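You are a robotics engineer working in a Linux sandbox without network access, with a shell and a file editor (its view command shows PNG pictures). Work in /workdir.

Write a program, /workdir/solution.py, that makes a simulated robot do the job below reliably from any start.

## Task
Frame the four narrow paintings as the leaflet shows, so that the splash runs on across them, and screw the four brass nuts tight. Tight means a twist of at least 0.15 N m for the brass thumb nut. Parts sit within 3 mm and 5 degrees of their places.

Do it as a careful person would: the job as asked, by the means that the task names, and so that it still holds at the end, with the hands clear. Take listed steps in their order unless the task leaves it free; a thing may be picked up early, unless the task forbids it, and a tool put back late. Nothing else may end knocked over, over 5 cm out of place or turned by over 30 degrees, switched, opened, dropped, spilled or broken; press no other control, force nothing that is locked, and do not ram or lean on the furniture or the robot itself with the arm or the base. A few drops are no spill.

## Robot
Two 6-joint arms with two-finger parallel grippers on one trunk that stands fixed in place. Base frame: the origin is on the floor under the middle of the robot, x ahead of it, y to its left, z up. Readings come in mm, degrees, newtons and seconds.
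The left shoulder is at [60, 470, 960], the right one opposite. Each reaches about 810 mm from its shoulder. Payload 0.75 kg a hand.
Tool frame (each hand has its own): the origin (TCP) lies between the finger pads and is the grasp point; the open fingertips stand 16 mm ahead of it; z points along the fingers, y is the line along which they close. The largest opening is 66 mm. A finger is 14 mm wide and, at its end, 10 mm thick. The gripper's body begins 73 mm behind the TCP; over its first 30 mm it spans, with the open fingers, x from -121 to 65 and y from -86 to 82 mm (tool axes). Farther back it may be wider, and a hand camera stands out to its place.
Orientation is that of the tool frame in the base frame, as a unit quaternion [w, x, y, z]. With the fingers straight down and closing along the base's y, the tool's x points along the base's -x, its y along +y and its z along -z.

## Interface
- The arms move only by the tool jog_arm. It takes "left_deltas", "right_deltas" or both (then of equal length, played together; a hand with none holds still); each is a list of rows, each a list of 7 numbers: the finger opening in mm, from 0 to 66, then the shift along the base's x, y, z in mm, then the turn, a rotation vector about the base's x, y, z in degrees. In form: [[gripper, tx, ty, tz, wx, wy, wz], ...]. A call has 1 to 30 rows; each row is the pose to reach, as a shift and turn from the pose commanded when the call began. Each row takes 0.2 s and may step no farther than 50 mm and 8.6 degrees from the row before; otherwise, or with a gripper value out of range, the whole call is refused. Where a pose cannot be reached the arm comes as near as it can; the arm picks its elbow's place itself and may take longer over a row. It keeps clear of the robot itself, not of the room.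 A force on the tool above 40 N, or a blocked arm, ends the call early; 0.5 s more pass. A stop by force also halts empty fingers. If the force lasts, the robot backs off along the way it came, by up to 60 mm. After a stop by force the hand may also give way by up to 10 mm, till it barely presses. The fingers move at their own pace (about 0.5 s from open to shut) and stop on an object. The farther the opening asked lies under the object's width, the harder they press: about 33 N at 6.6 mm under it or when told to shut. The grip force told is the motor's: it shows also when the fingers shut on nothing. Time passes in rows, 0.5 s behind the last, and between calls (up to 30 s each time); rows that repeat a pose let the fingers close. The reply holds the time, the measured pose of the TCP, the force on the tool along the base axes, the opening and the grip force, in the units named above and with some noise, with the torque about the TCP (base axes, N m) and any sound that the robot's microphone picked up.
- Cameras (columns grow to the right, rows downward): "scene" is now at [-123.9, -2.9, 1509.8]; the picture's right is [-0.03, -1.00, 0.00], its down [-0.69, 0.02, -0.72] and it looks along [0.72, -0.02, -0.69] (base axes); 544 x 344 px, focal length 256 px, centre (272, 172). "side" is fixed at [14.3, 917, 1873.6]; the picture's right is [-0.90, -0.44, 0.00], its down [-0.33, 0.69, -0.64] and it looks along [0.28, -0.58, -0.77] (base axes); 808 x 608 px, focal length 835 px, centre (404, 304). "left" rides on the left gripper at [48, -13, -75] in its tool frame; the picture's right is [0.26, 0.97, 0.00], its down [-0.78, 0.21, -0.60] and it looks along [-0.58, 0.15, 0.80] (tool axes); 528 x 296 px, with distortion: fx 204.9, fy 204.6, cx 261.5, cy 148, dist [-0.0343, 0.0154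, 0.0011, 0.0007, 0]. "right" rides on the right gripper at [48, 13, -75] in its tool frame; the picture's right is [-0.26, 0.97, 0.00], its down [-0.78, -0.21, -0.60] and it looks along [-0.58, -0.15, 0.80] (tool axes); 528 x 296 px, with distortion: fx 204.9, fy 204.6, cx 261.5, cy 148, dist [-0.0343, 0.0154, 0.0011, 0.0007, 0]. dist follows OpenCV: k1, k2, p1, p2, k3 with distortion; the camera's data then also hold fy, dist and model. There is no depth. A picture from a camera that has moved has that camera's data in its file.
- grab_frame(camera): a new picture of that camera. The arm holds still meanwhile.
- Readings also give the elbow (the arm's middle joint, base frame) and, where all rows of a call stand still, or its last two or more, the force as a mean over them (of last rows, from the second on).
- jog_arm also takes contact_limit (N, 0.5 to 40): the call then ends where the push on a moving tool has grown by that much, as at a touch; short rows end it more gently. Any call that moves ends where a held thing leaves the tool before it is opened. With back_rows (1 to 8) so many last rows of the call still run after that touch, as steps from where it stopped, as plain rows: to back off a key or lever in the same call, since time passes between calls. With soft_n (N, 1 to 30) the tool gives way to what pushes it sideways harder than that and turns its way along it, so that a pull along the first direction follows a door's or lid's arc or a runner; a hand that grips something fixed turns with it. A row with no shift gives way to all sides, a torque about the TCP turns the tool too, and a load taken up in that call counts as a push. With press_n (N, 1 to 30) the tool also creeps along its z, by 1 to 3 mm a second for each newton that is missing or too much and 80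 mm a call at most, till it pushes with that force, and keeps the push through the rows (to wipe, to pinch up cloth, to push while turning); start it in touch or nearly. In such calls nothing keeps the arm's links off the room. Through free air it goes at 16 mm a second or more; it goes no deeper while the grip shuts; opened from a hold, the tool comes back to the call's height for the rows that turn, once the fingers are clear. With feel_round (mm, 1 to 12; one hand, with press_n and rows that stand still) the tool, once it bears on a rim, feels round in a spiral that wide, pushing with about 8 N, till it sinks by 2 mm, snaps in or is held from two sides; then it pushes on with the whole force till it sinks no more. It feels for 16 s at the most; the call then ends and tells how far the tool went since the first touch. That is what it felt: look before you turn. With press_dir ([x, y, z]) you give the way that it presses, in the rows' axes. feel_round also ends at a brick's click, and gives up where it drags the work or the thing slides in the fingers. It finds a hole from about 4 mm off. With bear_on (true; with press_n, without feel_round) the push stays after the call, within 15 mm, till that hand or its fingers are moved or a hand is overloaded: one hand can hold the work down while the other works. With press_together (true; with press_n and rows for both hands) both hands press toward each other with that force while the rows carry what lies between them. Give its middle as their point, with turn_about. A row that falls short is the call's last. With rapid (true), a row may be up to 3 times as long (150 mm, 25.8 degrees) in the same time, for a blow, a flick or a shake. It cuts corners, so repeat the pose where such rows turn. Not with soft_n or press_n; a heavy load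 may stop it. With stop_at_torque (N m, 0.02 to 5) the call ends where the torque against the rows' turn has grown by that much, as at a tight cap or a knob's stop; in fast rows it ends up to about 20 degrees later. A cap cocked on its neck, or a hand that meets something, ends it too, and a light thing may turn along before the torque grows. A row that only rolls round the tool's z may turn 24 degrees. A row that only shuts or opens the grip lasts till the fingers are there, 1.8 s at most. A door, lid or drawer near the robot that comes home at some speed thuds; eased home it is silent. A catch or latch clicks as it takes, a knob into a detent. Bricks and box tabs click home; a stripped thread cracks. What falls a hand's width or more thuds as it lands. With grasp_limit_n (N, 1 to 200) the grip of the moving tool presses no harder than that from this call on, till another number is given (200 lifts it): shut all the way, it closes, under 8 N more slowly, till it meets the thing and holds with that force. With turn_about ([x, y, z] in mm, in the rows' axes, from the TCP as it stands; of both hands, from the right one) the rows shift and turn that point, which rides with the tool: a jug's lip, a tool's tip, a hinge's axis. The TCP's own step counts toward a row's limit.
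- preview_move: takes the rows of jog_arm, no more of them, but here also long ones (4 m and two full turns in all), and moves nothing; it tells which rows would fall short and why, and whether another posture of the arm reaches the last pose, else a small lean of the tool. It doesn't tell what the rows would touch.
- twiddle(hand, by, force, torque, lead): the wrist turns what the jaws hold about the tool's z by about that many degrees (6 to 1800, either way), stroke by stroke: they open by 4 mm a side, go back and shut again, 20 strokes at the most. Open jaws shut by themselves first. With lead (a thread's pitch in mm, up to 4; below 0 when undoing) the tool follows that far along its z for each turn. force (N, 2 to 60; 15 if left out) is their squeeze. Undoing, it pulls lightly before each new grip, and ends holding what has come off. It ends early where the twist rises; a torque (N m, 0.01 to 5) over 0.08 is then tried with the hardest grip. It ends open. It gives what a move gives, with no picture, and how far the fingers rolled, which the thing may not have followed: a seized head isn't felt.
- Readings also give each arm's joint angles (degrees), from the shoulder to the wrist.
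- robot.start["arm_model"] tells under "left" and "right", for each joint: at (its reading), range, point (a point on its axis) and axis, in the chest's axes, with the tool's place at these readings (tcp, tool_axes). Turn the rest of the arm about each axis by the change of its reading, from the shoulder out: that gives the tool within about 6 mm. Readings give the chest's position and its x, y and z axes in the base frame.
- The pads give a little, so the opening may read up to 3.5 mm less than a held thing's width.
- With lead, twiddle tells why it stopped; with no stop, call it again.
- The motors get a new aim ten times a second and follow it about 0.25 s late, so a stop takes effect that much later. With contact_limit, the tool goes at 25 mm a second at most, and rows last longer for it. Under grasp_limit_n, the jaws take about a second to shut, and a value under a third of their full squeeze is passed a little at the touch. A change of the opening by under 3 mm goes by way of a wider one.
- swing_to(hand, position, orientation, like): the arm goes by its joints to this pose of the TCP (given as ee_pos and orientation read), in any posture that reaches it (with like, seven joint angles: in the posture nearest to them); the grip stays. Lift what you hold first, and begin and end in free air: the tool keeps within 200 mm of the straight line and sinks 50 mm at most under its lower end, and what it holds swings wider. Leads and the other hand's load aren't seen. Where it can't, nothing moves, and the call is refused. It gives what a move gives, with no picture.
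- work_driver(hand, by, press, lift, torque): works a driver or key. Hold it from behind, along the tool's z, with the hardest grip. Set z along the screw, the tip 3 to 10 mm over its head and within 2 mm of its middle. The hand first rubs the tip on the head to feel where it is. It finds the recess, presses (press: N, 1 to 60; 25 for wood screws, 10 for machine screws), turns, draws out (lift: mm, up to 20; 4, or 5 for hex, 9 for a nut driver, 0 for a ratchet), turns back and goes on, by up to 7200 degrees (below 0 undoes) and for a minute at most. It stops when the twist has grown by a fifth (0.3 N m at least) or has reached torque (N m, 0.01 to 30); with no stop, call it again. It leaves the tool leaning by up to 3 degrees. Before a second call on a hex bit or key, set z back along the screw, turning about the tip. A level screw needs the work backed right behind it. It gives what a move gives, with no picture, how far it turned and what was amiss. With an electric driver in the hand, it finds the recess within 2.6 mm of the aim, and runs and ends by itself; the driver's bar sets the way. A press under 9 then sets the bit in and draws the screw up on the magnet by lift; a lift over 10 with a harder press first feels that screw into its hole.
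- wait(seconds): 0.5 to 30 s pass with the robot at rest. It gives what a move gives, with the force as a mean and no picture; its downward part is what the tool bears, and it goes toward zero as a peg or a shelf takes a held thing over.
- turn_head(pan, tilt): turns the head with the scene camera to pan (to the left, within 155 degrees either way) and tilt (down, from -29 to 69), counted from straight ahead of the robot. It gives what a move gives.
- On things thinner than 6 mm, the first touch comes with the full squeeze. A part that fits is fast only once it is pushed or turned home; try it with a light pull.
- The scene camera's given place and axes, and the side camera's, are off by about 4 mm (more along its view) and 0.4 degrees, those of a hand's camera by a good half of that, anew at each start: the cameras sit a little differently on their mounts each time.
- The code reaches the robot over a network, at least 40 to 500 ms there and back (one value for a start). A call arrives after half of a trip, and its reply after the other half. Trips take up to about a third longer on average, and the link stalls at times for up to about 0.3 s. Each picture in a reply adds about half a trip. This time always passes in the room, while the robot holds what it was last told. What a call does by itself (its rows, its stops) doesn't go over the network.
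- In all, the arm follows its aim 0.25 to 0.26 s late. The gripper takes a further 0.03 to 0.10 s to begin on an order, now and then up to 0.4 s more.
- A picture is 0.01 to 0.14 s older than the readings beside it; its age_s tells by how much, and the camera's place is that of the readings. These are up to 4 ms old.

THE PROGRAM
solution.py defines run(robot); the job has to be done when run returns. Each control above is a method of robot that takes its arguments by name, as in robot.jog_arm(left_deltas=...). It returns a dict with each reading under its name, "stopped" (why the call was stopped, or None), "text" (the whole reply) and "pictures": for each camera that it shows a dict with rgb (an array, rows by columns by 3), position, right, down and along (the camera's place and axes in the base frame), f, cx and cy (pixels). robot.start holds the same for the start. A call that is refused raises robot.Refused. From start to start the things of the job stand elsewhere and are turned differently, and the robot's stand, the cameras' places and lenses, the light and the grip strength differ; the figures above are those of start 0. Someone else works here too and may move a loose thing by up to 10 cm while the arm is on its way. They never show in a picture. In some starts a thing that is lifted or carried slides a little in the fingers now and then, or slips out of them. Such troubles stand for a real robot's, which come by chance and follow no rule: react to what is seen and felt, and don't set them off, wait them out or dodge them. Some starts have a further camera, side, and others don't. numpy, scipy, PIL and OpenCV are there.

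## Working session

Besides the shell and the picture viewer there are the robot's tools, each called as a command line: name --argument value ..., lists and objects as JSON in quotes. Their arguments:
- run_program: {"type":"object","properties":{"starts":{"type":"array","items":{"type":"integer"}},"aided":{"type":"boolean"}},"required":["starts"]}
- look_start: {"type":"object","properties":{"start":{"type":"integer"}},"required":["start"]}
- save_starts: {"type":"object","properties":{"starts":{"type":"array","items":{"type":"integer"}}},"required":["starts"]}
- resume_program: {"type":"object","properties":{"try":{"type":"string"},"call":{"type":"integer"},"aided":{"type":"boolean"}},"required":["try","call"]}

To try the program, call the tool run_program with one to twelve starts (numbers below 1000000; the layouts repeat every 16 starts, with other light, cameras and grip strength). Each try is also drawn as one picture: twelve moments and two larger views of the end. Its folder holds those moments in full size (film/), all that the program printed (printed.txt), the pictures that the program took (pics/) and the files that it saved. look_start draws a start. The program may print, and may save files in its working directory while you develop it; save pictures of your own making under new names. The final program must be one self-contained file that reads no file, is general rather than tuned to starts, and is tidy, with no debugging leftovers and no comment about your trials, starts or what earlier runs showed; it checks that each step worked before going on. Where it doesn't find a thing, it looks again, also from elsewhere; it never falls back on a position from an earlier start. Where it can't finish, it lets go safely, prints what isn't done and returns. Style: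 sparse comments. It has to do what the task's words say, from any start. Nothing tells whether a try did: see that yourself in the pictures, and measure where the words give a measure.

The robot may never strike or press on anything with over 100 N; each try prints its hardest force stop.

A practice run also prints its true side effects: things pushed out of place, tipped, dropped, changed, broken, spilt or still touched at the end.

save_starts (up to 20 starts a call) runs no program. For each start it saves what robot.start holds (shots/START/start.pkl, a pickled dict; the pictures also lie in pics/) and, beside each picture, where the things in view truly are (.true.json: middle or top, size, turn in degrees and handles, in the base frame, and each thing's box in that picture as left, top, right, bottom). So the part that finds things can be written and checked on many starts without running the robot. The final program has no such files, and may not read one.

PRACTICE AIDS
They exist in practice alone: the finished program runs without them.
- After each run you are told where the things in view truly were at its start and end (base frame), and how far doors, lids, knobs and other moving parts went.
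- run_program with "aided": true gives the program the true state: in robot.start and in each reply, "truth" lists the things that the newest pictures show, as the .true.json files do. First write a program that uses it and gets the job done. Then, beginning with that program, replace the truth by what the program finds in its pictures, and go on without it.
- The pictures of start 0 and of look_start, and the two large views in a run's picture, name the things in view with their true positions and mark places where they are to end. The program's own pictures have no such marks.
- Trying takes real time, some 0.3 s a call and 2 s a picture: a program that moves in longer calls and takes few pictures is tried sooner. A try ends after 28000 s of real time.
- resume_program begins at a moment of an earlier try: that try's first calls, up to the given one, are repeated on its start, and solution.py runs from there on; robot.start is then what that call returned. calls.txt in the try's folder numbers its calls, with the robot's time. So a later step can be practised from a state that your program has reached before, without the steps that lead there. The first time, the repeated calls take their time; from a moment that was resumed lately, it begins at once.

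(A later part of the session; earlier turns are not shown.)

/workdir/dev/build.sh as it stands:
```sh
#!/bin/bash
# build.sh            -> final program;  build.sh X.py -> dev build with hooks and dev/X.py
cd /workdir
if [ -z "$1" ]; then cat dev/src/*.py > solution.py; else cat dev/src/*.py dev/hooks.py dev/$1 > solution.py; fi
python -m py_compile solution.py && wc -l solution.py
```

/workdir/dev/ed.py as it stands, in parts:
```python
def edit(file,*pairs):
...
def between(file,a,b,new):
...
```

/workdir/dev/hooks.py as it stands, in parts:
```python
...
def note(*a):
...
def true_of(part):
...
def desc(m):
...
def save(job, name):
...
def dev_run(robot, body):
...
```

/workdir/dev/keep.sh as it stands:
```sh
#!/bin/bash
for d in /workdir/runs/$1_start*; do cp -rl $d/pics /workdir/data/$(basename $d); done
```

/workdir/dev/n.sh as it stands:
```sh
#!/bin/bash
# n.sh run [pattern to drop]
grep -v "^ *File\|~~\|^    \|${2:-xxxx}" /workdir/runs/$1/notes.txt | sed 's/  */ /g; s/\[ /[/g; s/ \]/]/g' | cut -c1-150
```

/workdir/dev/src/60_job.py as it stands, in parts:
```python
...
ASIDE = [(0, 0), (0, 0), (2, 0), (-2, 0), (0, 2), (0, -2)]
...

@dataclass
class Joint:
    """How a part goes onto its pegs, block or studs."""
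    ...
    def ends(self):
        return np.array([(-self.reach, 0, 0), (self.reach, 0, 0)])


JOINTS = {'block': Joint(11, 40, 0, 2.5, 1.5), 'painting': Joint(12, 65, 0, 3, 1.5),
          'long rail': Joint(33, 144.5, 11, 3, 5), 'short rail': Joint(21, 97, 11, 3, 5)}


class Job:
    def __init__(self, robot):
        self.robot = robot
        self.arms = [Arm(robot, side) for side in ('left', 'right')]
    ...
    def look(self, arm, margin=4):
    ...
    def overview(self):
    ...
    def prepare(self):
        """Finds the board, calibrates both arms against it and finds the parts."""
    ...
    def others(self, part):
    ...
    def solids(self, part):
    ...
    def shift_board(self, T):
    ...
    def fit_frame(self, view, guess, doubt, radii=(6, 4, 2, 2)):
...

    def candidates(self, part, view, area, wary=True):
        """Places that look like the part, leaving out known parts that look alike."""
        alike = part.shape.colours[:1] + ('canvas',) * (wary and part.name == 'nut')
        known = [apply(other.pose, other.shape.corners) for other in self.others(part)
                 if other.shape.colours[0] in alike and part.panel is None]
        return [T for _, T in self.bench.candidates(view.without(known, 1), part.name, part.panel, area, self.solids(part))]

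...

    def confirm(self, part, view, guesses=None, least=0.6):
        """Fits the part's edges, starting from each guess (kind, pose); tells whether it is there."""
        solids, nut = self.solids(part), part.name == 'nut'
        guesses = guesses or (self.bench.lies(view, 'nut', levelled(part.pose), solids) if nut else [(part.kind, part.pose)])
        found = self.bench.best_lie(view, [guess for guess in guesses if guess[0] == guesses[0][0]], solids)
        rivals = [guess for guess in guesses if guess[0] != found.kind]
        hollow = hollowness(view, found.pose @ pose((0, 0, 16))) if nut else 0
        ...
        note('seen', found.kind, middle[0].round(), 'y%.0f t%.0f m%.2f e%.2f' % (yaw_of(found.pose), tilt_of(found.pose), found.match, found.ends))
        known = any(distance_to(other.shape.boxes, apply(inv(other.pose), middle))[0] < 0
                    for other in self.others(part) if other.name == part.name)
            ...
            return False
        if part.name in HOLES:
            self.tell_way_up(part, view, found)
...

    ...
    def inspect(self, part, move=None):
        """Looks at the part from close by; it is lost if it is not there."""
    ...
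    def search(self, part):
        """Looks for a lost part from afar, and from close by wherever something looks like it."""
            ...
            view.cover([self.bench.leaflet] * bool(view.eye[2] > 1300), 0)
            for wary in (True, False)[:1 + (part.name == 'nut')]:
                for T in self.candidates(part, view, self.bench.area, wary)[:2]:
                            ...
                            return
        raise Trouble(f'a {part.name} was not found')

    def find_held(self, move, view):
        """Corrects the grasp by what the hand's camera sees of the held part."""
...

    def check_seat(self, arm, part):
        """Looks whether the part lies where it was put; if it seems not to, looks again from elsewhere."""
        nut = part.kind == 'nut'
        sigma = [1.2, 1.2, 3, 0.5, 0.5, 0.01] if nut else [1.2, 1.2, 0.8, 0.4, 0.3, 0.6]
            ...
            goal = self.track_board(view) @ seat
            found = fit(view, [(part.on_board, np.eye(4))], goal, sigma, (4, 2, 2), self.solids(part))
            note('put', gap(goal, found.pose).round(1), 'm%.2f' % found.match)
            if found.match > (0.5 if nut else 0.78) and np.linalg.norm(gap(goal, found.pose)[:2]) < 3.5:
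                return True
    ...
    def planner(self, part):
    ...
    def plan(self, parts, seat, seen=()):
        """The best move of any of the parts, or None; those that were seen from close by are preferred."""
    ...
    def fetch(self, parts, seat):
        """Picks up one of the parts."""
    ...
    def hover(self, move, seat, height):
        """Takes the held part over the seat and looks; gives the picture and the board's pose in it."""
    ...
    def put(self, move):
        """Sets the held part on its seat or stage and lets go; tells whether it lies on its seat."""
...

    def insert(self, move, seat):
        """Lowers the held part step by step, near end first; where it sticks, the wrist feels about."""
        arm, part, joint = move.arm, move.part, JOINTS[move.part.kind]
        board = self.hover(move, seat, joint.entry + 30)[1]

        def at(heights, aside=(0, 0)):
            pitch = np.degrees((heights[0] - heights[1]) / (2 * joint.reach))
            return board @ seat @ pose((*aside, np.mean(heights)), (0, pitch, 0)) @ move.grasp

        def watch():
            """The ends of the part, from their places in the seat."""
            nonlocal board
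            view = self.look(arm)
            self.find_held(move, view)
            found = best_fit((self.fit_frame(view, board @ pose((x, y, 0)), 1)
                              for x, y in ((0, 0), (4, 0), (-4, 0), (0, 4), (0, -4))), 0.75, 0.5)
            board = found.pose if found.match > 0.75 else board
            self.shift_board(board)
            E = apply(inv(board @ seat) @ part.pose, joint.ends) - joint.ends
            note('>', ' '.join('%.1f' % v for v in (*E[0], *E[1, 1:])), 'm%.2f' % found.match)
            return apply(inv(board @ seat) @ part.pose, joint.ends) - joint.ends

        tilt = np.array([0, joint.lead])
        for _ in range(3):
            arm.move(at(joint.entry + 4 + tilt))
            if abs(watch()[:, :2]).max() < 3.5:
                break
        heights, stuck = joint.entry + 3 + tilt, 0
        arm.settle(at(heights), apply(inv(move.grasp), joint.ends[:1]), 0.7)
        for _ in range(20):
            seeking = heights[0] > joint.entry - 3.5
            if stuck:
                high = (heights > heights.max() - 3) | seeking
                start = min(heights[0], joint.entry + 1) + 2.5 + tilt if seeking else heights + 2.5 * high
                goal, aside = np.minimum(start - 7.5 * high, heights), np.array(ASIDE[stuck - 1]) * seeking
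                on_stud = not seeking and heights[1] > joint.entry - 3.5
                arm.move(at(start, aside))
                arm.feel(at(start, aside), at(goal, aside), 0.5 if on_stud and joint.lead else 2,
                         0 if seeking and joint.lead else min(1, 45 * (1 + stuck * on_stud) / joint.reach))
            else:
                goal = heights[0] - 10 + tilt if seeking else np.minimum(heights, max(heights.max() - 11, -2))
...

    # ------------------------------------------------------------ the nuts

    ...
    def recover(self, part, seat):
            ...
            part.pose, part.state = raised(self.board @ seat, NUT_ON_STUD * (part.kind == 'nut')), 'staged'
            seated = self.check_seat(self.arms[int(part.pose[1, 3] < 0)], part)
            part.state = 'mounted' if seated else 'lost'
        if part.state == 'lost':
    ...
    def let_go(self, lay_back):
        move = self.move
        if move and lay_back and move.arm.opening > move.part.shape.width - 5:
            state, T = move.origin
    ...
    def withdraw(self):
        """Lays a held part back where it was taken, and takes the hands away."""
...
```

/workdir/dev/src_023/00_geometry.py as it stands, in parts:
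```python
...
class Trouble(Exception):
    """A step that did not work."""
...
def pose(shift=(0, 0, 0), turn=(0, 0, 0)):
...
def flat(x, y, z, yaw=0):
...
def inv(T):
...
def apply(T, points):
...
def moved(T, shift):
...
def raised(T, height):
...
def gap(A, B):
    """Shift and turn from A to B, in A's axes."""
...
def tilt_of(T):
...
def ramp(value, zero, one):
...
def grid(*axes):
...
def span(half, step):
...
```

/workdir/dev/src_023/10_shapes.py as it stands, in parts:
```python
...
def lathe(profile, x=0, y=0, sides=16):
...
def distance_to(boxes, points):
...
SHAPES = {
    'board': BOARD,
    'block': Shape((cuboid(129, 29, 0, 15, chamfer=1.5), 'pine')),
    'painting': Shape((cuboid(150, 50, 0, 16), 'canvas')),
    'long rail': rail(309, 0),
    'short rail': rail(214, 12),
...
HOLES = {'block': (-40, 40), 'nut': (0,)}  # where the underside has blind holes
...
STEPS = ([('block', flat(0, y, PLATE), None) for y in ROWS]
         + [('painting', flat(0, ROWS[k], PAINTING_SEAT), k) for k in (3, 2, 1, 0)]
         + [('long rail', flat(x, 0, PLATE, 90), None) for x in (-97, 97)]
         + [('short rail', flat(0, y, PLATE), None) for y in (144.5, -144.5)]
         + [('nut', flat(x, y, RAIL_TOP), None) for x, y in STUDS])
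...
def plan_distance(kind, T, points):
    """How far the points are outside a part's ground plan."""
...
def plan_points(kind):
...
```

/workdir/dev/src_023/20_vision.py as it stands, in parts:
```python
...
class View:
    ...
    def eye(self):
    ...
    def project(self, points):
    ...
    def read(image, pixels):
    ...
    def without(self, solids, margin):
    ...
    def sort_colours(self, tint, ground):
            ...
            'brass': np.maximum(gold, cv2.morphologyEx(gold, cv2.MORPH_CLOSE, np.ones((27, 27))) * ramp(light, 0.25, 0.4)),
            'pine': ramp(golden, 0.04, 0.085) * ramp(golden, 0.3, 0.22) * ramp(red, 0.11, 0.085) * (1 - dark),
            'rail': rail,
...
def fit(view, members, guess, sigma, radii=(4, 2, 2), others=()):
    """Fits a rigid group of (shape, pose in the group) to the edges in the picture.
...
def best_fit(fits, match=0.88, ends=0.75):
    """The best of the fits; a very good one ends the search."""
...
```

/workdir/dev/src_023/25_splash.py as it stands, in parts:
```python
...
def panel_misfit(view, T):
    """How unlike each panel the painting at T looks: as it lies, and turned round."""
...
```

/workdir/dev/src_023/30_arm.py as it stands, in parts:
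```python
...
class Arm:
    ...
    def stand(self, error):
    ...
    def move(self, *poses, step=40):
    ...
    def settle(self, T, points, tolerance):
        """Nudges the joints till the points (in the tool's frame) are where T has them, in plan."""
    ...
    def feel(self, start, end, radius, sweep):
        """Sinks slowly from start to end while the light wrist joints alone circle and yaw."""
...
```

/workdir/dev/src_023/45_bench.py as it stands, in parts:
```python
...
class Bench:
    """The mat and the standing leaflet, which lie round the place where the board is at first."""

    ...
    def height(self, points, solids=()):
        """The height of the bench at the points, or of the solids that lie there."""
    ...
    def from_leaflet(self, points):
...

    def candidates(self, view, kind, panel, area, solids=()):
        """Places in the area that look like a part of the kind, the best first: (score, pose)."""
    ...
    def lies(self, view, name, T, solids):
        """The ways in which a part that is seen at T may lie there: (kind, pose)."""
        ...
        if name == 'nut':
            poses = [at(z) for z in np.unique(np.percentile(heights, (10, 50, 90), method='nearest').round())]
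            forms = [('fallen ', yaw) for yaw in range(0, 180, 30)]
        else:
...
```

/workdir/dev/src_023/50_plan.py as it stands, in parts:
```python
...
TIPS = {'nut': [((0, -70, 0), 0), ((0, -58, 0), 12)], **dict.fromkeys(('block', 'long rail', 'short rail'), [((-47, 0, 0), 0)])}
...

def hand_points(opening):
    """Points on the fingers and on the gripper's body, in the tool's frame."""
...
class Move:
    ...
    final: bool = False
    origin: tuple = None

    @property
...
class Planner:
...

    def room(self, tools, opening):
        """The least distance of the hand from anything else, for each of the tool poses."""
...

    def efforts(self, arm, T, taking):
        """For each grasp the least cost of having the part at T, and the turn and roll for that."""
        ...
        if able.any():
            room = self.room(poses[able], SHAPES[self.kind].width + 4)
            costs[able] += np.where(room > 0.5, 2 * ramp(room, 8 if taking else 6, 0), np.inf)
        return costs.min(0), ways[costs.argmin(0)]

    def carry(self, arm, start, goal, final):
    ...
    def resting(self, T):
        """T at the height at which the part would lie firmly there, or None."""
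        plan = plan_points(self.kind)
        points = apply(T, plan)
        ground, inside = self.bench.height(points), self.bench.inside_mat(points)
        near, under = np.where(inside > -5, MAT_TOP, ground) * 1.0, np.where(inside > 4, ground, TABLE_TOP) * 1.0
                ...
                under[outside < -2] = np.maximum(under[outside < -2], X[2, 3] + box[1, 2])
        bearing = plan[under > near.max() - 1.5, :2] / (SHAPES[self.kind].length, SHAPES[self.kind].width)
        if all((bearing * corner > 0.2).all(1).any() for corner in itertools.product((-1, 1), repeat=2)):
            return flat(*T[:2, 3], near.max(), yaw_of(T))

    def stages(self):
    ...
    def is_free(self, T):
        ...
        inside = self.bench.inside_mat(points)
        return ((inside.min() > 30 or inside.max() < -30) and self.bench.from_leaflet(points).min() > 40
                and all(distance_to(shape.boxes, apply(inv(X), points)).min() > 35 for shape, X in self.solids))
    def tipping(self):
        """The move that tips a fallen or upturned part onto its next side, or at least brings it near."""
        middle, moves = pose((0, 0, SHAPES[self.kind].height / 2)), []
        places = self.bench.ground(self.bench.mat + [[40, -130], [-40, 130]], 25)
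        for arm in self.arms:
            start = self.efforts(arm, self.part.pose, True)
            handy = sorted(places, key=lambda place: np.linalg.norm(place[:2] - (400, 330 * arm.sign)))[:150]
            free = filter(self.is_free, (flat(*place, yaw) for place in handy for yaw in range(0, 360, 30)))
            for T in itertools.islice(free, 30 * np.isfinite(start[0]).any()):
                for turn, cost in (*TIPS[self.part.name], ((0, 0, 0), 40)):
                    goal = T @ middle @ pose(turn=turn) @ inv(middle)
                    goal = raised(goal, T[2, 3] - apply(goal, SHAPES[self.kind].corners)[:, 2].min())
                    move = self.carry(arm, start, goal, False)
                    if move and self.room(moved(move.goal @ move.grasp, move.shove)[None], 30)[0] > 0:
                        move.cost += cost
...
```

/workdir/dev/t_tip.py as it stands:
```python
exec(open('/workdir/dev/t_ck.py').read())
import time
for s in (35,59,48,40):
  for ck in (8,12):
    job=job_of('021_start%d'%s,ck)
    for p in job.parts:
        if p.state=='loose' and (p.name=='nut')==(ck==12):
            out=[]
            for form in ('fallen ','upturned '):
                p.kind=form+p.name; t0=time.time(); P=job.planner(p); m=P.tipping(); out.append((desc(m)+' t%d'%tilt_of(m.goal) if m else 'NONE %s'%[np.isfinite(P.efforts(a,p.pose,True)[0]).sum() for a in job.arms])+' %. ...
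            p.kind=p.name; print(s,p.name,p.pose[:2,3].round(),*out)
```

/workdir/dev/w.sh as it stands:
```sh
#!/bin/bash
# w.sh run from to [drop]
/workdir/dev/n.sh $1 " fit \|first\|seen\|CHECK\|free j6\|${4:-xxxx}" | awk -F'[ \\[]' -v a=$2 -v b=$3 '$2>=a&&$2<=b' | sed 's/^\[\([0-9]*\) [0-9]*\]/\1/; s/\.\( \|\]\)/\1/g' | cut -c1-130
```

```bash
cd /workdir; python - <<'E'
exec(open('dev/ed.py').read())
edit('src/20_vision.py',
("""            'pine': ramp(""","""            'shaded brass': gold * ramp(light, -0.1, -0.3),
            'pine': ramp("""))
edit('src/45_bench.py',
('''    """The mat and the standing leaflet, which lie round the place where the board is at first."""''',
 '''    """The robot's stand, and the mat and leaflet, which lie round the place where the board is at first."""'''),
("""    def candidates(self, view, kind""","""    def clearance(self, points):
        \"\"\"How far the points are from the leaflet and from the robot's stand.\"\"\"
        return np.minimum(self.from_leaflet(points), np.maximum(points[:, 0] - 200, points[:, 2] - 825))

    def candidates(self, view, kind"""),
("""            poses = [at(z) for z in np.unique(np.percentile(heights, (10, 50, 90), method='nearest').round())]
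""","""            levels = np.unique(np.percentile(heights, (10, 50, 90), method='nearest').round())
            poses = [at(z) for z in levels if z == levels[-1] or self.height(apply(at(z), lathe([(8, 0)])), solids).max() < z + 7]
"""))
between('src/50_plan.py','def hand_points','@dataclass\nclass Move','''def hand_points(opening, tips=1):
    """Points on the fingers, whose tips count as so thick, and on the gripper's body, in the tool's frame."""
    fingers = [(3.6 + a * (5 + 0.23 * d), side * (opening / 2 + b * max(tips, 1 + 0.41 * d)), 15.7 - d)
               for d in (0, 8, 18, 30, 45, 60) for a in (-1, 1) for b in (0, 1) for side in (-1, 1)]
    body = [(x, side * np.interp(x, (-121, -35, 35, 65, 75), (25, 86, 86, 25, 0)), -73)
            for x in (-121, -78, -35, 0, 35, 50, 65, 75) for side in (-1, 1)]
    return np.array(fingers + body)


''')
between('src/50_plan.py','    def room(','    def efforts','''    def room(self, tools, opening, tips=8):
        """The least distance of the hand from anything else, for each of the tool poses."""
        slim, points = ((hand_points(opening, t) @ tools[:, :3, :3].swapaxes(1, 2) + tools[:, None, :3, 3]).reshape(-1, 3)
                        for t in (1, tips))
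        room = np.minimum(slim[:, 2] - self.bench.height(slim) + 3, self.bench.clearance(slim) - 15)
        margin = np.tile(15 * (hand_points(opening)[:, 2] < -70), len(tools))
        for shape, T in self.solids:
            near = np.linalg.norm(points - T[:3, 3], axis=1) < np.hypot(shape.length, shape.width) / 2 + 50
            room[near] = np.minimum(room[near], distance_to(shape.boxes, apply(inv(T), points[near])) - margin[near])
        return room.reshape(len(tools), -1).min(1)

''')
edit('src/50_plan.py',
("""            room = self.room(poses[able], SHAPES[self.kind].width + 4)
            costs[able] += np.where(room > 0.5, 2 * ramp(room, 8 if taking else 6, 0), np.inf)
""","""            room = self.room(poses[able], SHAPES[self.kind].width + 4)
            wedged = taking and self.room(poses[able], SHAPES[self.kind].width, tips=1) > -1
            costs[able] += np.where(room > 0.5, 2 * ramp(room, 8 if taking else 6, 0), np.where(wedged, 16 - room, np.inf))
"""),
("""        bearing = plan[under > near.max() - 1.5, :2] / (SHAPES[self.kind].length, SHAPES[self.kind].width)
        if all((bearing * corner > 0.2).all(1).any() for corner in itertools.product((-1, 1), repeat=2)):
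""","""        bearing = plan[under > near.max() - 1.5, :2] / (SHAPES[self.kind].length, SHAPES[self.kind].width)
        corners = all((bearing * corner > 0.2).all(1).any() for corner in itertools.product((-1, 1), repeat=2))
        if len(bearing) == len(plan) if self.kind == 'nut' else corners:
"""),
("""        plan = plan_points(self.kind)
        points = apply(T, plan)
        ground""","""        plan = plan_points(self.kind) * (1.6 if self.kind == 'nut' else 1)
        points = apply(T, plan)
        ground"""),
("self.bench.from_leaflet(points).min() > 40","self.bench.clearance(points).min() > 60"),
("""                for turn, cost in (*TIPS[self.part.name], ((0, 0, 0), 40)):
""","""                nearer = [((0, 0, 0), 40)] * bool(np.linalg.norm((T - self.part.pose)[:2, 3]) > 100)
                for turn, cost in TIPS[self.part.name] + nearer:
"""),
("self.room(moved(move.goal @ move.grasp, move.shove)[None], 30)[0] > 0","self.room(raised(moved(move.goal @ move.grasp, move.shove), 2)[None], 30)[0] > 0"))
between('src/60_job.py','    def candidates(','    def confirm(','''    def candidates(self, part, view, area):
        """Places that look like the part, leaving out known parts that look alike."""
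        outlines = lambda colour: [apply(p.pose, p.shape.corners) for p in self.others(part) if p.shape.colours[0] == colour]
        view = view.without(outlines(part.shape.colours[0]) * (part.panel is None), 1)
        if part.name == 'nut':
            brass, painted = view.colours['brass'], view.without(outlines('canvas'), 1).free < view.free
            view.colours = {'brass': np.where(painted, 0.4 * brass + 0.6 * view.colours['shaded brass'], brass)}
        return [T for _, T in self.bench.candidates(view, part.name, part.panel, area, self.solids(part))]

    def locate(self, part, view):
        """Finds the part in a hand's picture, near where it was thought to be."""
        if part.state == 'staged' and part.name != 'nut' and self.confirm(part, view, least=0.8):
            return True
        for radius in (25, 120):
            for T in self.candidates(part, view, part.pose[:2, 3] + [[-radius], [radius]])[:3]:
                if self.confirm(part, view, self.bench.lies(view, part.name, T, self.solids(part))):
                    return True
        return False

    def is_other(self, part, view, found):
        """Whether the fit has caught a known part of the same kind, another panel, or gold paint for a nut."""
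        shape = SHAPES[found.kind]
        core = apply(found.pose, grid(np.linspace(-0.4, 0.4, 9) * shape.length, [0], [shape.height / 2]))
        if any(np.mean(distance_to(other.shape.boxes, apply(inv(other.pose), core)) < 2) > 0.3
               for other in self.others(part) if other.name == part.name):
            return True
        if part.name == 'nut' and plan_distance('board', self.board, core[4:5])[0] < -25:
            return view.read(view.colours['shaded brass'], view.project(core[4] + grid(*[span(6, 3)] * 3))).mean() < 0.15
        return part.panel is not None and panel_misfit(view, found.pose).argmin() != 2 * part.panel

''')
between('src/60_job.py','        known = any(distance_to(other','        if part.name in HOLES','''        if found.match < least or found.ends < 0.5 or found.seen < 30 or self.is_other(part, view, found):
            return False
''')
between('src/60_job.py','            for wary in (True, False)','        raise Trouble(f\'a {part.name} was not found','''            for T in self.candidates(part, view, self.bench.area)[:3]:
                if all(np.linalg.norm(T[:2, 3] - place) > 20 for place in tried):
                    tried.append(T[:2, 3])
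                    part.kind, part.pose = part.name, T
                    note('try', part.kind, T[:3, 3].round())
                    if self.inspect(part):
                        part.state = 'staged'
                        return
''')
edit('src/60_job.py',
("""    def check_seat(self, arm, part):
        \"\"\"Looks whether the part lies where it was put; if it seems not to, looks again from elsewhere.\"\"\"
""","""    def check_seat(self, arm, part, rivals=()):
        \"\"\"Looks whether the part lies in its seat rather than shifted as in one of the rivals, if need be twice.\"\"\"
"""),
("""            found = fit(view, [(part.on_board, np.eye(4))], goal, sigma, (4, 2, 2), self.solids(part))
            note('put', gap(goal, found.pose).round(1), 'm%.2f' % found.match)
""","""            found, *shifted = (fit(view, [(part.on_board, np.eye(4))], goal @ shift, sigma, (4, 2, 2), self.solids(part))
                               for shift in (np.eye(4), *rivals))
            note('put', gap(goal, found.pose).round(1), 'm%.2f' % found.match, '%.2f' % found.merit, ['%.2f' % f.merit for f in shifted])
            if any(rival.merit > found.merit + 0.03 for rival in shifted):
                return False
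"""),
("""            seated = self.check_seat(self.arms[int(part.pose[1, 3] < 0)], part)
""","""            rivals = JOINTS[part.kind].perches if part.kind in JOINTS else ()
            seated = self.check_seat(self.arms[int(part.pose[1, 3] < 0)], part, rivals)
"""),
("""        return np.array([(-self.reach, 0, 0), (self.reach, 0, 0)])
""","""        return np.array([(-self.reach, 0, 0), (self.reach, 0, 0)])

    def lifted(self, heights):
        \"\"\"The part's pose in its seat with its ends at these heights.\"\"\"
        return pose((0, 0, np.mean(heights)), (0, np.degrees((heights[0] - heights[1]) / (2 * self.reach)), 0))

    @property
    def perches(self):
        return [self.lifted(self.entry * np.array(ends)) for ends in ((1, 1), (1, 0), (0, 1))]
"""))
E
python dev/t_tip.py 2>&1 | cut -c1-150; python dev/t_one.py 23 55:399:short 91:512:nut 91:554:nut 91:487:nut | cut -c1-200
```

```text
35 short rail [ 353. -486.] R>(470,-341,746,0) p0 o10 r0 c40 t0 2s R>(440,-308,753,-149) p10 o68 r-7 c14 t47 1s
35 short rail [ 413. -423.] R>(395,-284,754,180) p0 o10 r0 c6 t47 1s R>(390,-333,753,-149) p10 o40 r0 c7 t47 1s
35 long rail [586. -61.] L>(445,208,746,-149) p35 o114 r-10 c57 t0 1s L>(445,499,747,0) p28 o114 r15 c20 t47 1s
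35 long rail [538. -61.] L>(420,501,748,0) p10 o114 r-10 c19 t47 1s L>(445,499,747,0) p20 o114 r7 c14 t47 1s
35 nut [297. 432.] L>(425,342,753,59) p28 o0 r0 c6 t70 1s L>(423,340,755,59) p28 o0 r0 c7 t70 1s
35 nut [537. 347.] L>(424,341,752,59) p20 o0 r0 c18 t58 1s L>(423,340,755,59) p28 o0 r0 c7 t70 1s
35 nut [528. 433.] L>(425,342,753,59) p28 o0 r0 c11 t70 1s L>(423,340,755,59) p28 o0 r0 c7 t70 1s
35 nut [612. 334.] L>(395,333,746,-30) p10 o0 r0 c41 t0 1s L>(423,340,755,59) p28 o0 r0 c7 t70 1s
59 short rail [ 430. -367.] R>(481,-402,748,180) p0 o10 r0 c7 t47 1s R>(406,-468,747,0) p0 o10 r0 c5 t47 1s
59 short rail [ 426. -271.] R>(434,-241,754,29) p0 o10 r0 c5 t47 1s R>(435,-242,753,29) p0 o10 r0 c5 t47 1s
59 long rail [554.  95.] R>(506,-484,740,29) p28 o114 r-10 c54 t0 2s R>(410,-477,747,150) p20 o114 r-15 c18 t47 2s
59 long rail [606.  95.] NONE [np.int64(17), np.int64(0)] 1s NONE [np.int64(22), np.int64(0)] 1s
59 nut [333. 574.] L>(396,340,753,180) p42 o0 r0 c7 t70 1s L>(406,307,755,-90) p28 o0 r0 c7 t70 2s
59 nut [597. 517.] L>(406,315,746,-30) p0 o0 r0 c40 t0 1s L>(406,307,755,-90) p28 o0 r0 c7 t70 2s
59 nut [476. 581.] L>(406,305,753,-90) p28 o0 r0 c6 t70 1s L>(406,307,755,-90) p28 o0 r0 c7 t70 3s
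48 short rail [ 421. -366.] R>(376,-450,748,180) p0 o10 r0 c6 t47 2s R>(401,-448,747,180) p0 o10 r0 c5 t47 1s
48 short rail [ 422. -315.] R>(476,-289,754,0) p0 o10 r0 c5 t47 1s R>(476,-316,753,0) p0 o10 r0 c5 t47 1s
48 long rail [549.  49.] R>(426,-450,748,180) p10 o114 r-10 c16 t47 2s R>(426,-448,747,180) p20 o80 r-15 c15 t47 2s
48 long rail [599.  48.] L>(451,342,746,-149) p20 o114 r-10 c49 t0 2s R>(426,-448,747,180) p20 o114 r-15 c22 t47 2s
48 nut [320. 429.] L>(401,307,753,-90) p28 o0 r0 c6 t70 1s L>(401,309,755,-90) p28 o0 r0 c7 t70 2s
48 nut [385. 484.] L>(401,307,753,-90) p28 o0 r0 c6 t70 1s L>(401,309,755,-90) p28 o0 r0 c7 t70 2s
48 nut [538. 534.] L>(401,308,752,-90) p20 o0 r0 c17 t58 1s L>(401,309,755,-90) p28 o0 r0 c7 t70 2s
48 nut [604. 482.] L>(401,317,746,-30) p0 o0 r0 c40 t0 0s L>(401,309,755,-90) p28 o0 r0 c7 t70 2s
40 short rail [ 426. -519.] R>(411,-415,754,59) p10 o10 r0 c6 t47 1s R>(412,-416,753,59) p10 o10 r0 c5 t47 1s
40 short rail [ 584. -374.] R>(405,-329,754,180) p0 o10 r0 c6 t47 1s R>(405,-328,753,180) p0 o10 r0 c5 t47 1s
40 long rail [ 551. -107.] L>(555,438,740,150) p28 o114 r-10 c54 t0 2s L>(525,455,747,-30) p28 o114 r15 c19 t47 2s
40 long rail [ 601. -106.] NONE [np.int64(0), np.int64(18)] 1s NONE [np.int64(0), np.int64(26)] 1s
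40 nut [299. 380.] L>(405,278,753,-90) p28 o0 r0 c6 t70 1s L>(405,280,755,-90) p28 o0 r0 c7 t70 2s
40 nut [518. 269.] L>(405,279,752,-90) p20 o0 r0 c18 t58 1s L>(405,280,755,-90) p28 o0 r0 c7 t70 1s
40 nut [341. 391.] L>(405,278,753,-90) p28 o0 r0 c6 t70 1s L>(405,280,755,-90) p28 o0 r0 c7 t70 1s
40 nut [563.  92.] L>(430,288,746,0) p28 o0 r0 c43 t0 1s L>(405,280,755,-90) p28 o0 r0 c7 t70 2s
55:399:short True fallen short rail [-0. -1.  0.] y-37/-39 t2/92 22s ['first short rail m0.95 e0.94 h0.00', 'first short rail m0.97 e0.96 h0.00', 'first short rail m0.96 e0.95 h0.00', 'first short rai
91:512:nut False nut [ -57. -257.   -5.] y0/64 t0/0 1s ['first nut m0.69 e0.68 h0.06', 'first nut m0.66 e0.59 h0.05']
91:554:nut True nut [-179. -192.   -5.] y0/64 t0/0 0s ['first nut m0.89 e0.88 h0.03', 'face 0.94 [0.03]']
91:487:nut True nut [-179. -190.   -5.] y0/63 t0/0 0s ['first nut m0.93 e0.91 h0.05', 'face 0.94 [0.05]']
```

```bash
cd /workdir; python - <<'E'
exec(open('dev/ed.py').read())
between('src/60_job.py','    def insert(','    # ------------------------------------------------------------ the nuts','''    def insert(self, move, seat):
        """Lowers the held part step by step; where it sticks, the wrist feels about.

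        A rail goes in near end first. Till then its far end is skewed off its stud, on which it would jam.
        """
        arm, part, joint = move.arm, move.part, JOINTS[move.part.kind]
        board = self.hover(move, seat, joint.entry + 30)[1]
        tilt, entered, skew = np.array([0, joint.lead]), joint.entry - (5.5 if joint.lead else 3.5), 0

        def at(heights, aside=(0, 0)):
            shift = flat(aside[0], aside[1] + skew / 2, 0, np.degrees(skew / (2 * joint.reach)))
            return board @ seat @ shift @ joint.lifted(heights) @ move.grasp

        def watch():
            """The ends of the part, from their places in the seat."""
            nonlocal board
            view = self.look(arm)
            self.find_held(move, view)
            found = best_fit((self.fit_frame(view, board @ pose((x, y, 0)), 1)
                              for x, y in ((0, 0), (4, 0), (-4, 0), (0, 4), (0, -4))), 0.75, 0.5)
            board = found.pose if found.match > 0.75 else board
            self.shift_board(board)
            E = apply(inv(board @ seat) @ part.pose, joint.ends) - joint.ends
            note('>', ' '.join('%.1f' % v for v in (*E[0], *E[1, 1:])), 'm%.2f' % found.match)
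            return apply(inv(board @ seat) @ part.pose, joint.ends) - joint.ends

        for _ in range(3):
            arm.move(at(joint.entry + 4 + tilt))
            if abs(watch()[:, :2]).max() < 3.5:
                break
        heights, stuck = joint.entry + 3 + tilt, 0
        if joint.lead:
            skew = 6.5 * np.sign(seat[:3, 1] @ seat[:3, 3])
            arm.move(at(heights))
        arm.settle(at(heights), apply(inv(move.grasp), joint.ends[:1]), 0.7)
        for _ in range(24):
            seeking = heights[0] > entered
            if skew and not seeking:
                skew, stuck, goal = 0, 0, np.array([heights[0], joint.entry + 3])
                arm.move(at(goal))
            elif stuck:
                high = (heights > heights.max() - 3) | seeking
                start = min(heights[0], joint.entry + 1) + 2.5 + tilt if seeking else heights + 2.5 * high
                goal, aside = np.minimum(start - 7.5 * high, heights), np.array(ASIDE[stuck - 1]) * seeking
                goal = goal[0] + tilt if seeking else goal
                on_stud = not seeking and heights[1] > entered
                arm.move(at(start, aside))
                arm.feel(at(start, aside), at(goal, aside), 0.5 if on_stud and joint.lead else 2,
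                         0 if seeking and joint.lead else min(1, 45 * (1 + stuck * on_stud) / joint.reach))
            else:
                goal = heights[0] - 10 + tilt if seeking else np.minimum(heights, max(heights.max() - 11, -2))
                goal = np.maximum(goal, joint.home - 5)
                arm.move(at(goal), step=4)
            note('w' if stuck else 'd')
            heights = watch()[:, 2]
            if heights.max() < joint.home + joint.slack * min(stuck, 1):
                return
            lag = heights - goal
            stuck = stuck + 1 if (lag[0] if seeking else lag.max()) > 3 + (not stuck) else 0
            if stuck > len(ASIDE):
                break
        if joint.lead and heights.min() < entered:
            move.origin = None
        raise Trouble(f'a {part.kind} does not go in')

''')
edit('src/60_job.py',("if move and lay_back and move.arm.opening","if move and move.origin and lay_back and move.arm.opening"))
edit('src/50_plan.py',("    origin: tuple = None\n","    origin: tuple = None  # the part's state and pose before, while it can be laid back\n"),
("self.bench.mat + [[40, -130], [-40, 130]], 25)","self.bench.mat + [[40, -130], [-40, 130]], 35)"),
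("(400, 330 * arm.sign)))[:150]","(420, 330 * arm.sign)))[:90]"),("itertools.islice(free, 30 *","itertools.islice(free, 72 *"))
E
python dev/t_tip.py 2>&1 | grep rail | cut -c1-150
```

```text
35 short rail [ 353. -486.] R>(470,-361,746,0) p0 o10 r0 c40 t0 2s R>(470,-352,753,180) p0 o68 r0 c9 t47 2s
35 short rail [ 413. -423.] R>(470,-403,754,0) p0 o10 r0 c5 t47 3s R>(470,-405,753,0) p0 o10 r0 c5 t47 2s
35 long rail [586. -61.] NONE [np.int64(2), np.int64(14)] 1s L>(430,225,753,-30) p28 o114 r15 c19 t47 1s
35 long rail [538. -61.] L>(435,506,748,0) p10 o114 r-10 c22 t47 1s L>(430,225,753,-30) p28 o114 r0 c13 t47 1s
59 short rail [ 430. -367.] R>(551,-407,748,180) p0 o10 r0 c7 t47 2s R>(520,-457,747,29) p0 o10 r0 c5 t47 2s
59 short rail [ 426. -271.] R>(487,-208,754,59) p0 o10 r0 c5 t47 2s R>(488,-209,753,59) p0 o10 r0 c5 t47 1s
59 long rail [554.  95.] L>(449,396,754,150) p10 o80 r0 c9 t47 2s R>(415,-477,747,150) p20 o114 r-15 c18 t47 2s
59 long rail [606.  95.] L>(449,396,754,150) p10 o114 r-5 c13 t47 1s L>(441,417,753,-30) p10 o114 r7 c12 t47 1s
48 short rail [ 421. -366.] R>(511,-504,748,0) p0 o10 r0 c5 t47 2s R>(511,-506,747,0) p0 o10 r0 c5 t47 2s
48 short rail [ 422. -315.] R>(476,-294,754,0) p0 o10 r0 c5 t47 2s R>(476,-296,753,0) p0 o10 r0 c5 t47 2s
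48 long rail [549.  49.] L>(444,336,754,29) p20 o80 r0 c10 t47 1s R>(441,-453,747,180) p20 o80 r-15 c16 t47 1s
48 long rail [599.  48.] L>(444,336,754,29) p20 o80 r-10 c16 t47 1s L>(441,342,746,29) p20 o114 r7 c49 t0 1s
40 short rail [ 426. -519.] R>(410,-484,754,0) p0 o10 r0 c5 t47 1s R>(410,-485,753,0) p0 o10 r0 c5 t47 1s
40 short rail [ 584. -374.] R>(480,-449,754,0) p0 o10 r0 c6 t47 2s R>(480,-450,753,0) p0 o10 r0 c5 t47 2s
40 long rail [ 551. -107.] L>(585,433,740,150) p28 o114 r-10 c54 t0 2s L>(580,460,747,-30) p28 o114 r15 c19 t47 2s
40 long rail [ 601. -106.] NONE [np.int64(0), np.int64(18)] 1s NONE [np.int64(0), np.int64(26)] 1s
```

```bash
cd /workdir; cat > dev/p_u.py <<'E'
# tipping only
def truth_near(job, part):
    job.inspect(part); return true_of(part)
def trial(job, name, times):
    parts = [p for p in job.parts if p.kind == name and p.state == 'loose']
    part = min(parts, key=lambda p: p.pose[0, 3] + abs(abs(p.pose[1, 3]) - 350)); seat = next(s for k, s, _ in STEPS if k == name)
    keep = TIPS[name]; note('TRIAL', name, times)
    try:
        TIPS[name] = [(tuple(-v for v in t), c) for t, c in keep]
        job.plan = lambda parts, seat, seen=(): job.planner(parts[0]).tipping()
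        for k in range(times):
            job.fetch([part], seat); note('forced', desc(job.move), tilt_of(job.move.goal).round()); job.put(job.move); note('RESULT', truth_near(job, part), part.kind)
    except Trouble as t: note('TROUBLE forced', t); job.withdraw()
    finally: TIPS[name] = keep; del job.plan
    for k in range(4):
        try:
            if part.state == 'lost': job.search(part)
            if part.kind == part.name: break
            job.fetch([part], seat); note('back', desc(job.move), tilt_of(job.move.goal).round()); job.put(job.move); note('RESULT', truth_near(job, part), part.kind)
        except Trouble as t: note('TROUBLE', t); job.withdraw()
    print(name, times, part.kind, true_of(part))
def body(robot):
    job = Job(robot); job.prepare(); save(job, 0)
    k = int(os.getcwd().split('start')[-1]) % 4 if 'start' in os.getcwd() else 0
    for name, times in [(('short rail', 1), ('nut', 2)), (('block', 2), ('nut', 1)), (('short rail', 2), ('block', 1)), (('long rail', 1), ('nut', 1))][k]: trial(job, name, times)
    job.withdraw(); job.overview()
import os
def run(robot): dev_run(robot, body)
E
dev/ck.sh p_u.py
```

```text
(no output)
```

run_program --starts '[48,57,58,35]' --aided true

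```text
start 48: the program ran to its end; ended at 254 s after 117 calls; force stops 0; side effects: none; picture: runs/024_start48/film.png
truly, at the start (base frame, mm): frame backboard middle [403.0, 45.0, 765.0], turned -90.0 degrees; mounting block middle [295.0, -216.0, 753.0], turned -82.0 degrees; narrow painting middle [489.0, 320.0, 754.0], turned 0.0 degrees; mounting block middle [381.0, -210.0, 753.0], turned -90.0 degrees; narrow painting middle [323.0, 320.0, 754.0], turned -180.0 degrees; mounting block middle [447.0, -501.0, 747.0], turned 19.0 degrees; narrow painting middle [626.0, 417.0, 754.0], turned 103.0 degrees; mounting block middle [497.0, -229.0, 753.0], turned -126.0 degrees; narrow painting middle [406.0, 320.0, 754.0], turned 0.0 degrees; long frame rail middle [552.0, 45.0, 758.0], turned -90.0 degrees; short frame rail middle [423.0, -318.0, 758.0], turned 0.0 degrees; long frame rail middle [602.0, 45.0, 758.0], turned -90.0 degrees; short frame rail middle [423.0, -370.0, 758.0], turned 0.0 degrees; brass thumb nut middle [321.0, 426.0, 754.0], turned -93.0 degrees; brass thumb nut middle [391.0, 488.0, 754.0], turned -97.0 degrees; brass thumb nut middle [545.0, 535.0, 748.0], turned -91.0 degrees
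truly, at the end (base frame, mm): frame backboard middle [403.0, 45.0, 765.0], turned -90.0 degrees; mounting block middle [295.0, -216.0, 753.0], turned -82.0 degrees; narrow painting middle [489.0, 320.0, 754.0], turned 0.0 degrees; mounting block middle [381.0, -210.0, 753.0], turned -90.0 degrees; narrow painting middle [323.0, 320.0, 754.0], turned -180.0 degrees; mounting block middle [447.0, -501.0, 747.0], turned 19.0 degrees; narrow painting middle [626.0, 417.0, 754.0], turned 103.0 degrees; mounting block middle [497.0, -229.0, 753.0], turned -126.0 degrees; narrow painting middle [406.0, 320.0, 754.0], turned 0.0 degrees; long frame rail middle [552.0, 45.0, 758.0], turned -90.0 degrees; short frame rail middle [423.0, -318.0, 758.0], turned 0.0 degrees; long frame rail middle [602.0, 45.0, 758.0], turned -90.0 degrees; short frame rail middle [423.0, -370.0, 758.0], turned 0.0 degrees; brass thumb nut middle [398.0, 515.0, 751.0], turned -68.0 degrees; brass thumb nut middle [391.0, 488.0, 754.0], turned -97.0 degrees; brass thumb nut middle [545.0, 535.0, 748.0], turned -91.0 degrees
short rail 1 short rail [ 423 -370  758] y0 t0
nut 2 nut [398 515 751] y-68 t90
calls 117 sim 254 real 375

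start 57: the program ran to its end; ended at 154 s after 67 calls; force stops 0; side effects: none; picture: runs/024_start57/film.png
truly, at the start (base frame, mm): frame backboard middle [403.0, -5.0, 765.0], turned -90.0 degrees; mounting block middle [313.0, -260.0, 753.0], turned -90.0 degrees; narrow painting middle [489.0, 270.0, 754.0], turned 0.0 degrees; mounting block middle [381.0, -260.0, 753.0], turned -90.0 degrees; narrow painting middle [323.0, 270.0, 754.0], turned -180.0 degrees; mounting block middle [512.0, -247.0, 753.0], turned 170.0 degrees; narrow painting middle [560.0, 367.0, 754.0], turned 4.0 degrees; mounting block middle [571.0, -371.0, 753.0], turned 87.0 degrees; narrow painting middle [406.0, 270.0, 754.0], turned 0.0 degrees; long frame rail middle [552.0, -5.0, 758.0], turned -90.0 degrees; short frame rail middle [423.0, -368.0, 758.0], turned 0.0 degrees; long frame rail middle [602.0, -5.0, 758.0], turned -90.0 degrees; short frame rail middle [374.0, -466.0, 757.0], turned -163.0 degrees; brass thumb nut middle [345.0, 445.0, 754.0], turned 178.0 degrees; brass thumb nut middle [423.0, 521.0, 748.0], turned -54.0 degrees; brass thumb nut middle [367.0, 394.0, 754.0], turned -45.0 degrees
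truly, at the end (base frame, mm): frame backboard middle [403.0, -5.0, 765.0], turned -90.0 degrees; mounting block middle [313.0, -260.0, 753.0], turned -90.0 degrees; narrow painting middle [489.0, 270.0, 754.0], turned 0.0 degrees; mounting block middle [381.0, -260.0, 753.0], turned -90.0 degrees; narrow painting middle [323.0, 270.0, 754.0], turned -180.0 degrees; mounting block middle [512.0, -247.0, 753.0], turned 170.0 degrees; narrow painting middle [560.0, 367.0, 754.0], turned 4.0 degrees; mounting block middle [571.0, -371.0, 753.0], turned 87.0 degrees; narrow painting middle [406.0, 270.0, 754.0], turned 0.0 degrees; long frame rail middle [552.0, -5.0, 758.0], turned -90.0 degrees; short frame rail middle [423.0, -368.0, 758.0], turned 0.0 degrees; long frame rail middle [602.0, -5.0, 758.0], turned -90.0 degrees; short frame rail middle [374.0, -466.0, 757.0], turned -163.0 degrees; brass thumb nut middle [345.0, 445.0, 754.0], turned 178.0 degrees; brass thumb nut middle [423.0, 521.0, 748.0], turned -54.0 degrees; brass thumb nut middle [481.0, 396.0, 757.0], turned 90.0 degrees
block 2 block [ 313 -260  753] y-90 t0
nut 1 nut [481 396 757] y90 t90
calls 67 sim 153 real 228

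start 58: the program ran to its end; ended at 122 s after 54 calls; force stops 0; side effects: none; picture: runs/024_start58/film.png
truly, at the start (base frame, mm): frame backboard middle [403.0, -5.0, 765.0], turned -90.0 degrees; mounting block middle [313.0, -260.0, 753.0], turned -90.0 degrees; narrow painting middle [655.0, 334.0, 752.0], turned -167.0 degrees; mounting block middle [430.0, -246.0, 753.0], turned 98.0 degrees; narrow painting middle [323.0, 270.0, 754.0], turned -180.0 degrees; mounting block middle [612.0, -285.0, 753.0], turned -92.0 degrees; narrow painting middle [572.0, 270.0, 754.0], turned -180.0 degrees; mounting block middle [517.0, -260.0, 753.0], turned -90.0 degrees; narrow painting middle [442.0, 315.0, 754.0], turned -56.0 degrees; long frame rail middle [552.0, -5.0, 758.0], turned -90.0 degrees; short frame rail middle [376.0, -526.0, 752.0], turned 174.0 degrees; long frame rail middle [602.0, -5.0, 758.0], turned -90.0 degrees; short frame rail middle [475.0, -393.0, 758.0], turned 24.0 degrees; brass thumb nut middle [333.0, 529.0, 748.0], turned -80.0 degrees; brass thumb nut middle [362.0, 485.0, 748.0], turned -74.0 degrees; brass thumb nut middle [588.0, 489.0, 748.0], turned -136.0 degrees
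truly, at the end (base frame, mm): frame backboard middle [403.0, -5.0, 765.0], turned -90.0 degrees; mounting block middle [313.0, -260.0, 753.0], turned -90.0 degrees; narrow painting middle [655.0, 334.0, 752.0], turned -167.0 degrees; mounting block middle [430.0, -246.0, 753.0], turned 98.0 degrees; narrow painting middle [323.0, 270.0, 754.0], turned -180.0 degrees; mounting block middle [612.0, -285.0, 753.0], turned -92.0 degrees; narrow painting middle [572.0, 270.0, 754.0], turned -180.0 degrees; mounting block middle [517.0, -260.0, 753.0], turned -90.0 degrees; narrow painting middle [442.0, 315.0, 754.0], turned -56.0 degrees; long frame rail middle [552.0, -5.0, 758.0], turned -90.0 degrees; short frame rail middle [376.0, -526.0, 752.0], turned 174.0 degrees; long frame rail middle [602.0, -5.0, 758.0], turned -90.0 degrees; short frame rail middle [475.0, -393.0, 758.0], turned 24.0 degrees; brass thumb nut middle [333.0, 529.0, 748.0], turned -80.0 degrees; brass thumb nut middle [362.0, 485.0, 748.0], turned -74.0 degrees; brass thumb nut middle [588.0, 489.0, 748.0], turned -136.0 degrees
short rail 2 short rail [ 475 -393  758] y24 t0
block 1 block [ 313 -260  753] y-90 t0
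calls 54 sim 121 real 187

start 35: the program ran to its end; ended at 188 s after 85 calls; force stops 0; side effects: none; picture: runs/024_start35/film.png
truly, at the start (base frame, mm): frame backboard middle [403.0, -55.0, 765.0], turned -90.0 degrees; mounting block middle [313.0, -310.0, 753.0], turned -90.0 degrees; narrow painting middle [489.0, 220.0, 754.0], turned 0.0 degrees; mounting block middle [381.0, -310.0, 753.0], turned -90.0 degrees; narrow painting middle [323.0, 220.0, 754.0], turned -180.0 degrees; mounting block middle [449.0, -310.0, 753.0], turned -90.0 degrees; narrow painting middle [629.0, 216.0, 754.0], turned -106.0 degrees; mounting block middle [597.0, -308.0, 753.0], turned 67.0 degrees; narrow painting middle [410.0, 445.0, 752.0], turned -7.0 degrees; long frame rail middle [552.0, -55.0, 758.0], turned -90.0 degrees; short frame rail middle [423.0, -418.0, 758.0], turned 0.0 degrees; long frame rail middle [602.0, -55.0, 758.0], turned -90.0 degrees; short frame rail middle [364.0, -485.0, 758.0], turned -170.0 degrees; brass thumb nut middle [638.0, 350.0, 752.0], turned -55.0 degrees; brass thumb nut middle [548.0, 450.0, 748.0], turned 67.0 degrees; brass thumb nut middle [554.0, 360.0, 754.0], turned 154.0 degrees
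truly, at the end (base frame, mm): frame backboard middle [403.0, -55.0, 765.0], turned -90.0 degrees; mounting block middle [313.0, -310.0, 753.0], turned -90.0 degrees; narrow painting middle [489.0, 220.0, 754.0], turned 0.0 degrees; mounting block middle [381.0, -310.0, 753.0], turned -90.0 degrees; narrow painting middle [323.0, 220.0, 754.0], turned -180.0 degrees; mounting block middle [449.0, -310.0, 753.0], turned -90.0 degrees; narrow painting middle [629.0, 216.0, 754.0], turned -106.0 degrees; mounting block middle [597.0, -308.0, 753.0], turned 67.0 degrees; narrow painting middle [410.0, 445.0, 752.0], turned -7.0 degrees; long frame rail middle [552.0, -55.0, 758.0], turned -90.0 degrees; short frame rail middle [423.0, -418.0, 758.0], turned 0.0 degrees; long frame rail middle [602.0, -55.0, 758.0], turned -90.0 degrees; short frame rail middle [364.0, -485.0, 758.0], turned -170.0 degrees; brass thumb nut middle [638.0, 350.0, 752.0], turned -55.0 degrees; brass thumb nut middle [548.0, 450.0, 748.0], turned 67.0 degrees; brass thumb nut middle [554.0, 360.0, 754.0], turned 154.0 degrees
long rail 1 long rail [552 -55 758] y-90 t0
nut 1 nut [554 360 754] y154 t0
calls 85 sim 188 real 300
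```

```bash
cd /workdir; dev/keep.sh 024 >/dev/null 2>&1; for s in 48 57 58 35; do echo == $s; dev/w.sh 024_start$s 40 200 "=>\|face\|rival\|spread\|cal " | head -34; done
```

```text
== 48
41 TRIAL short rail 1
43 TROUBLE forced no short rail can be reached
47 TRIAL nut 2
61 grip 19.4 [0.5 2 -0.9]
61 forced nut left>(472,453,755,-59) p42 o1 r0 c18 at [320 427 745] 70.0
70 RESULT [478 440 757] y29 t90 fallen nut
82 TROUBLE forced a nut could not be made out
87 try nut [477 443 746]
89 plan fallen nut left>(291,447,753,180) p42 o0 r0 c8 at [476 443 746]
92 plan fallen nut left>(481,438,753,-59) p28 o0 r0 c7 at [476 443 746]
95 plan fallen nut left>(481,438,753,-59) p28 o0 r0 c7 at [476 443 746]
97 plan fallen nut left>(291,447,753,180) p42 o0 r0 c7 at [533 535 755]
100 plan fallen nut left>(291,447,753,180) p42 o0 r0 c7 at [533 535 755]
102 plan fallen nut left>(291,447,753,180) p42 o0 r0 c7 at [545 530 755]
104 TROUBLE a nut could not be made out
110 try nut [395 514 740]
== 57
41 TRIAL block 2
43 TROUBLE forced no block can be reached
47 TRIAL nut 1
53 grip 19.5 [0.3 2.7 -0.4]
53 forced nut left>(463,388,755,0) p42 o0 r0 c18 at [361 384 745] 70.0
62 RESULT [481 396 757] y90 t90 nut
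== 58
41 TRIAL short rail 2
43 TROUBLE forced no short rail can be reached
47 TRIAL block 1
49 TROUBLE forced no block can be reached
== 35
42 TRIAL long rail 1
44 TROUBLE forced no long rail can be reached
48 TRIAL nut 1
54 grip 20.0 [0.8 1.8 -1.3]
54 forced nut left>(391,202,755,-30) p42 o1 r0 c18 at [299 438 740] 70.0
63 RESULT [554 360 754] y154 t0 fallen nut
63 plan fallen nut left>(472,347,753,59) p28 o0 r-12 c11 at [403 195 746]
65 plan fallen nut left>(472,347,753,59) p28 o0 r-12 c11 at [403 195 746]
71 grip 19.6 [0.1 0.6 -5.3]
71 back fallen nut left>(472,347,753,59) p27 o2 r-12 c11 at [402 195 746] 70.0
80 RESULT [554 360 754] y154 t0 nut
```

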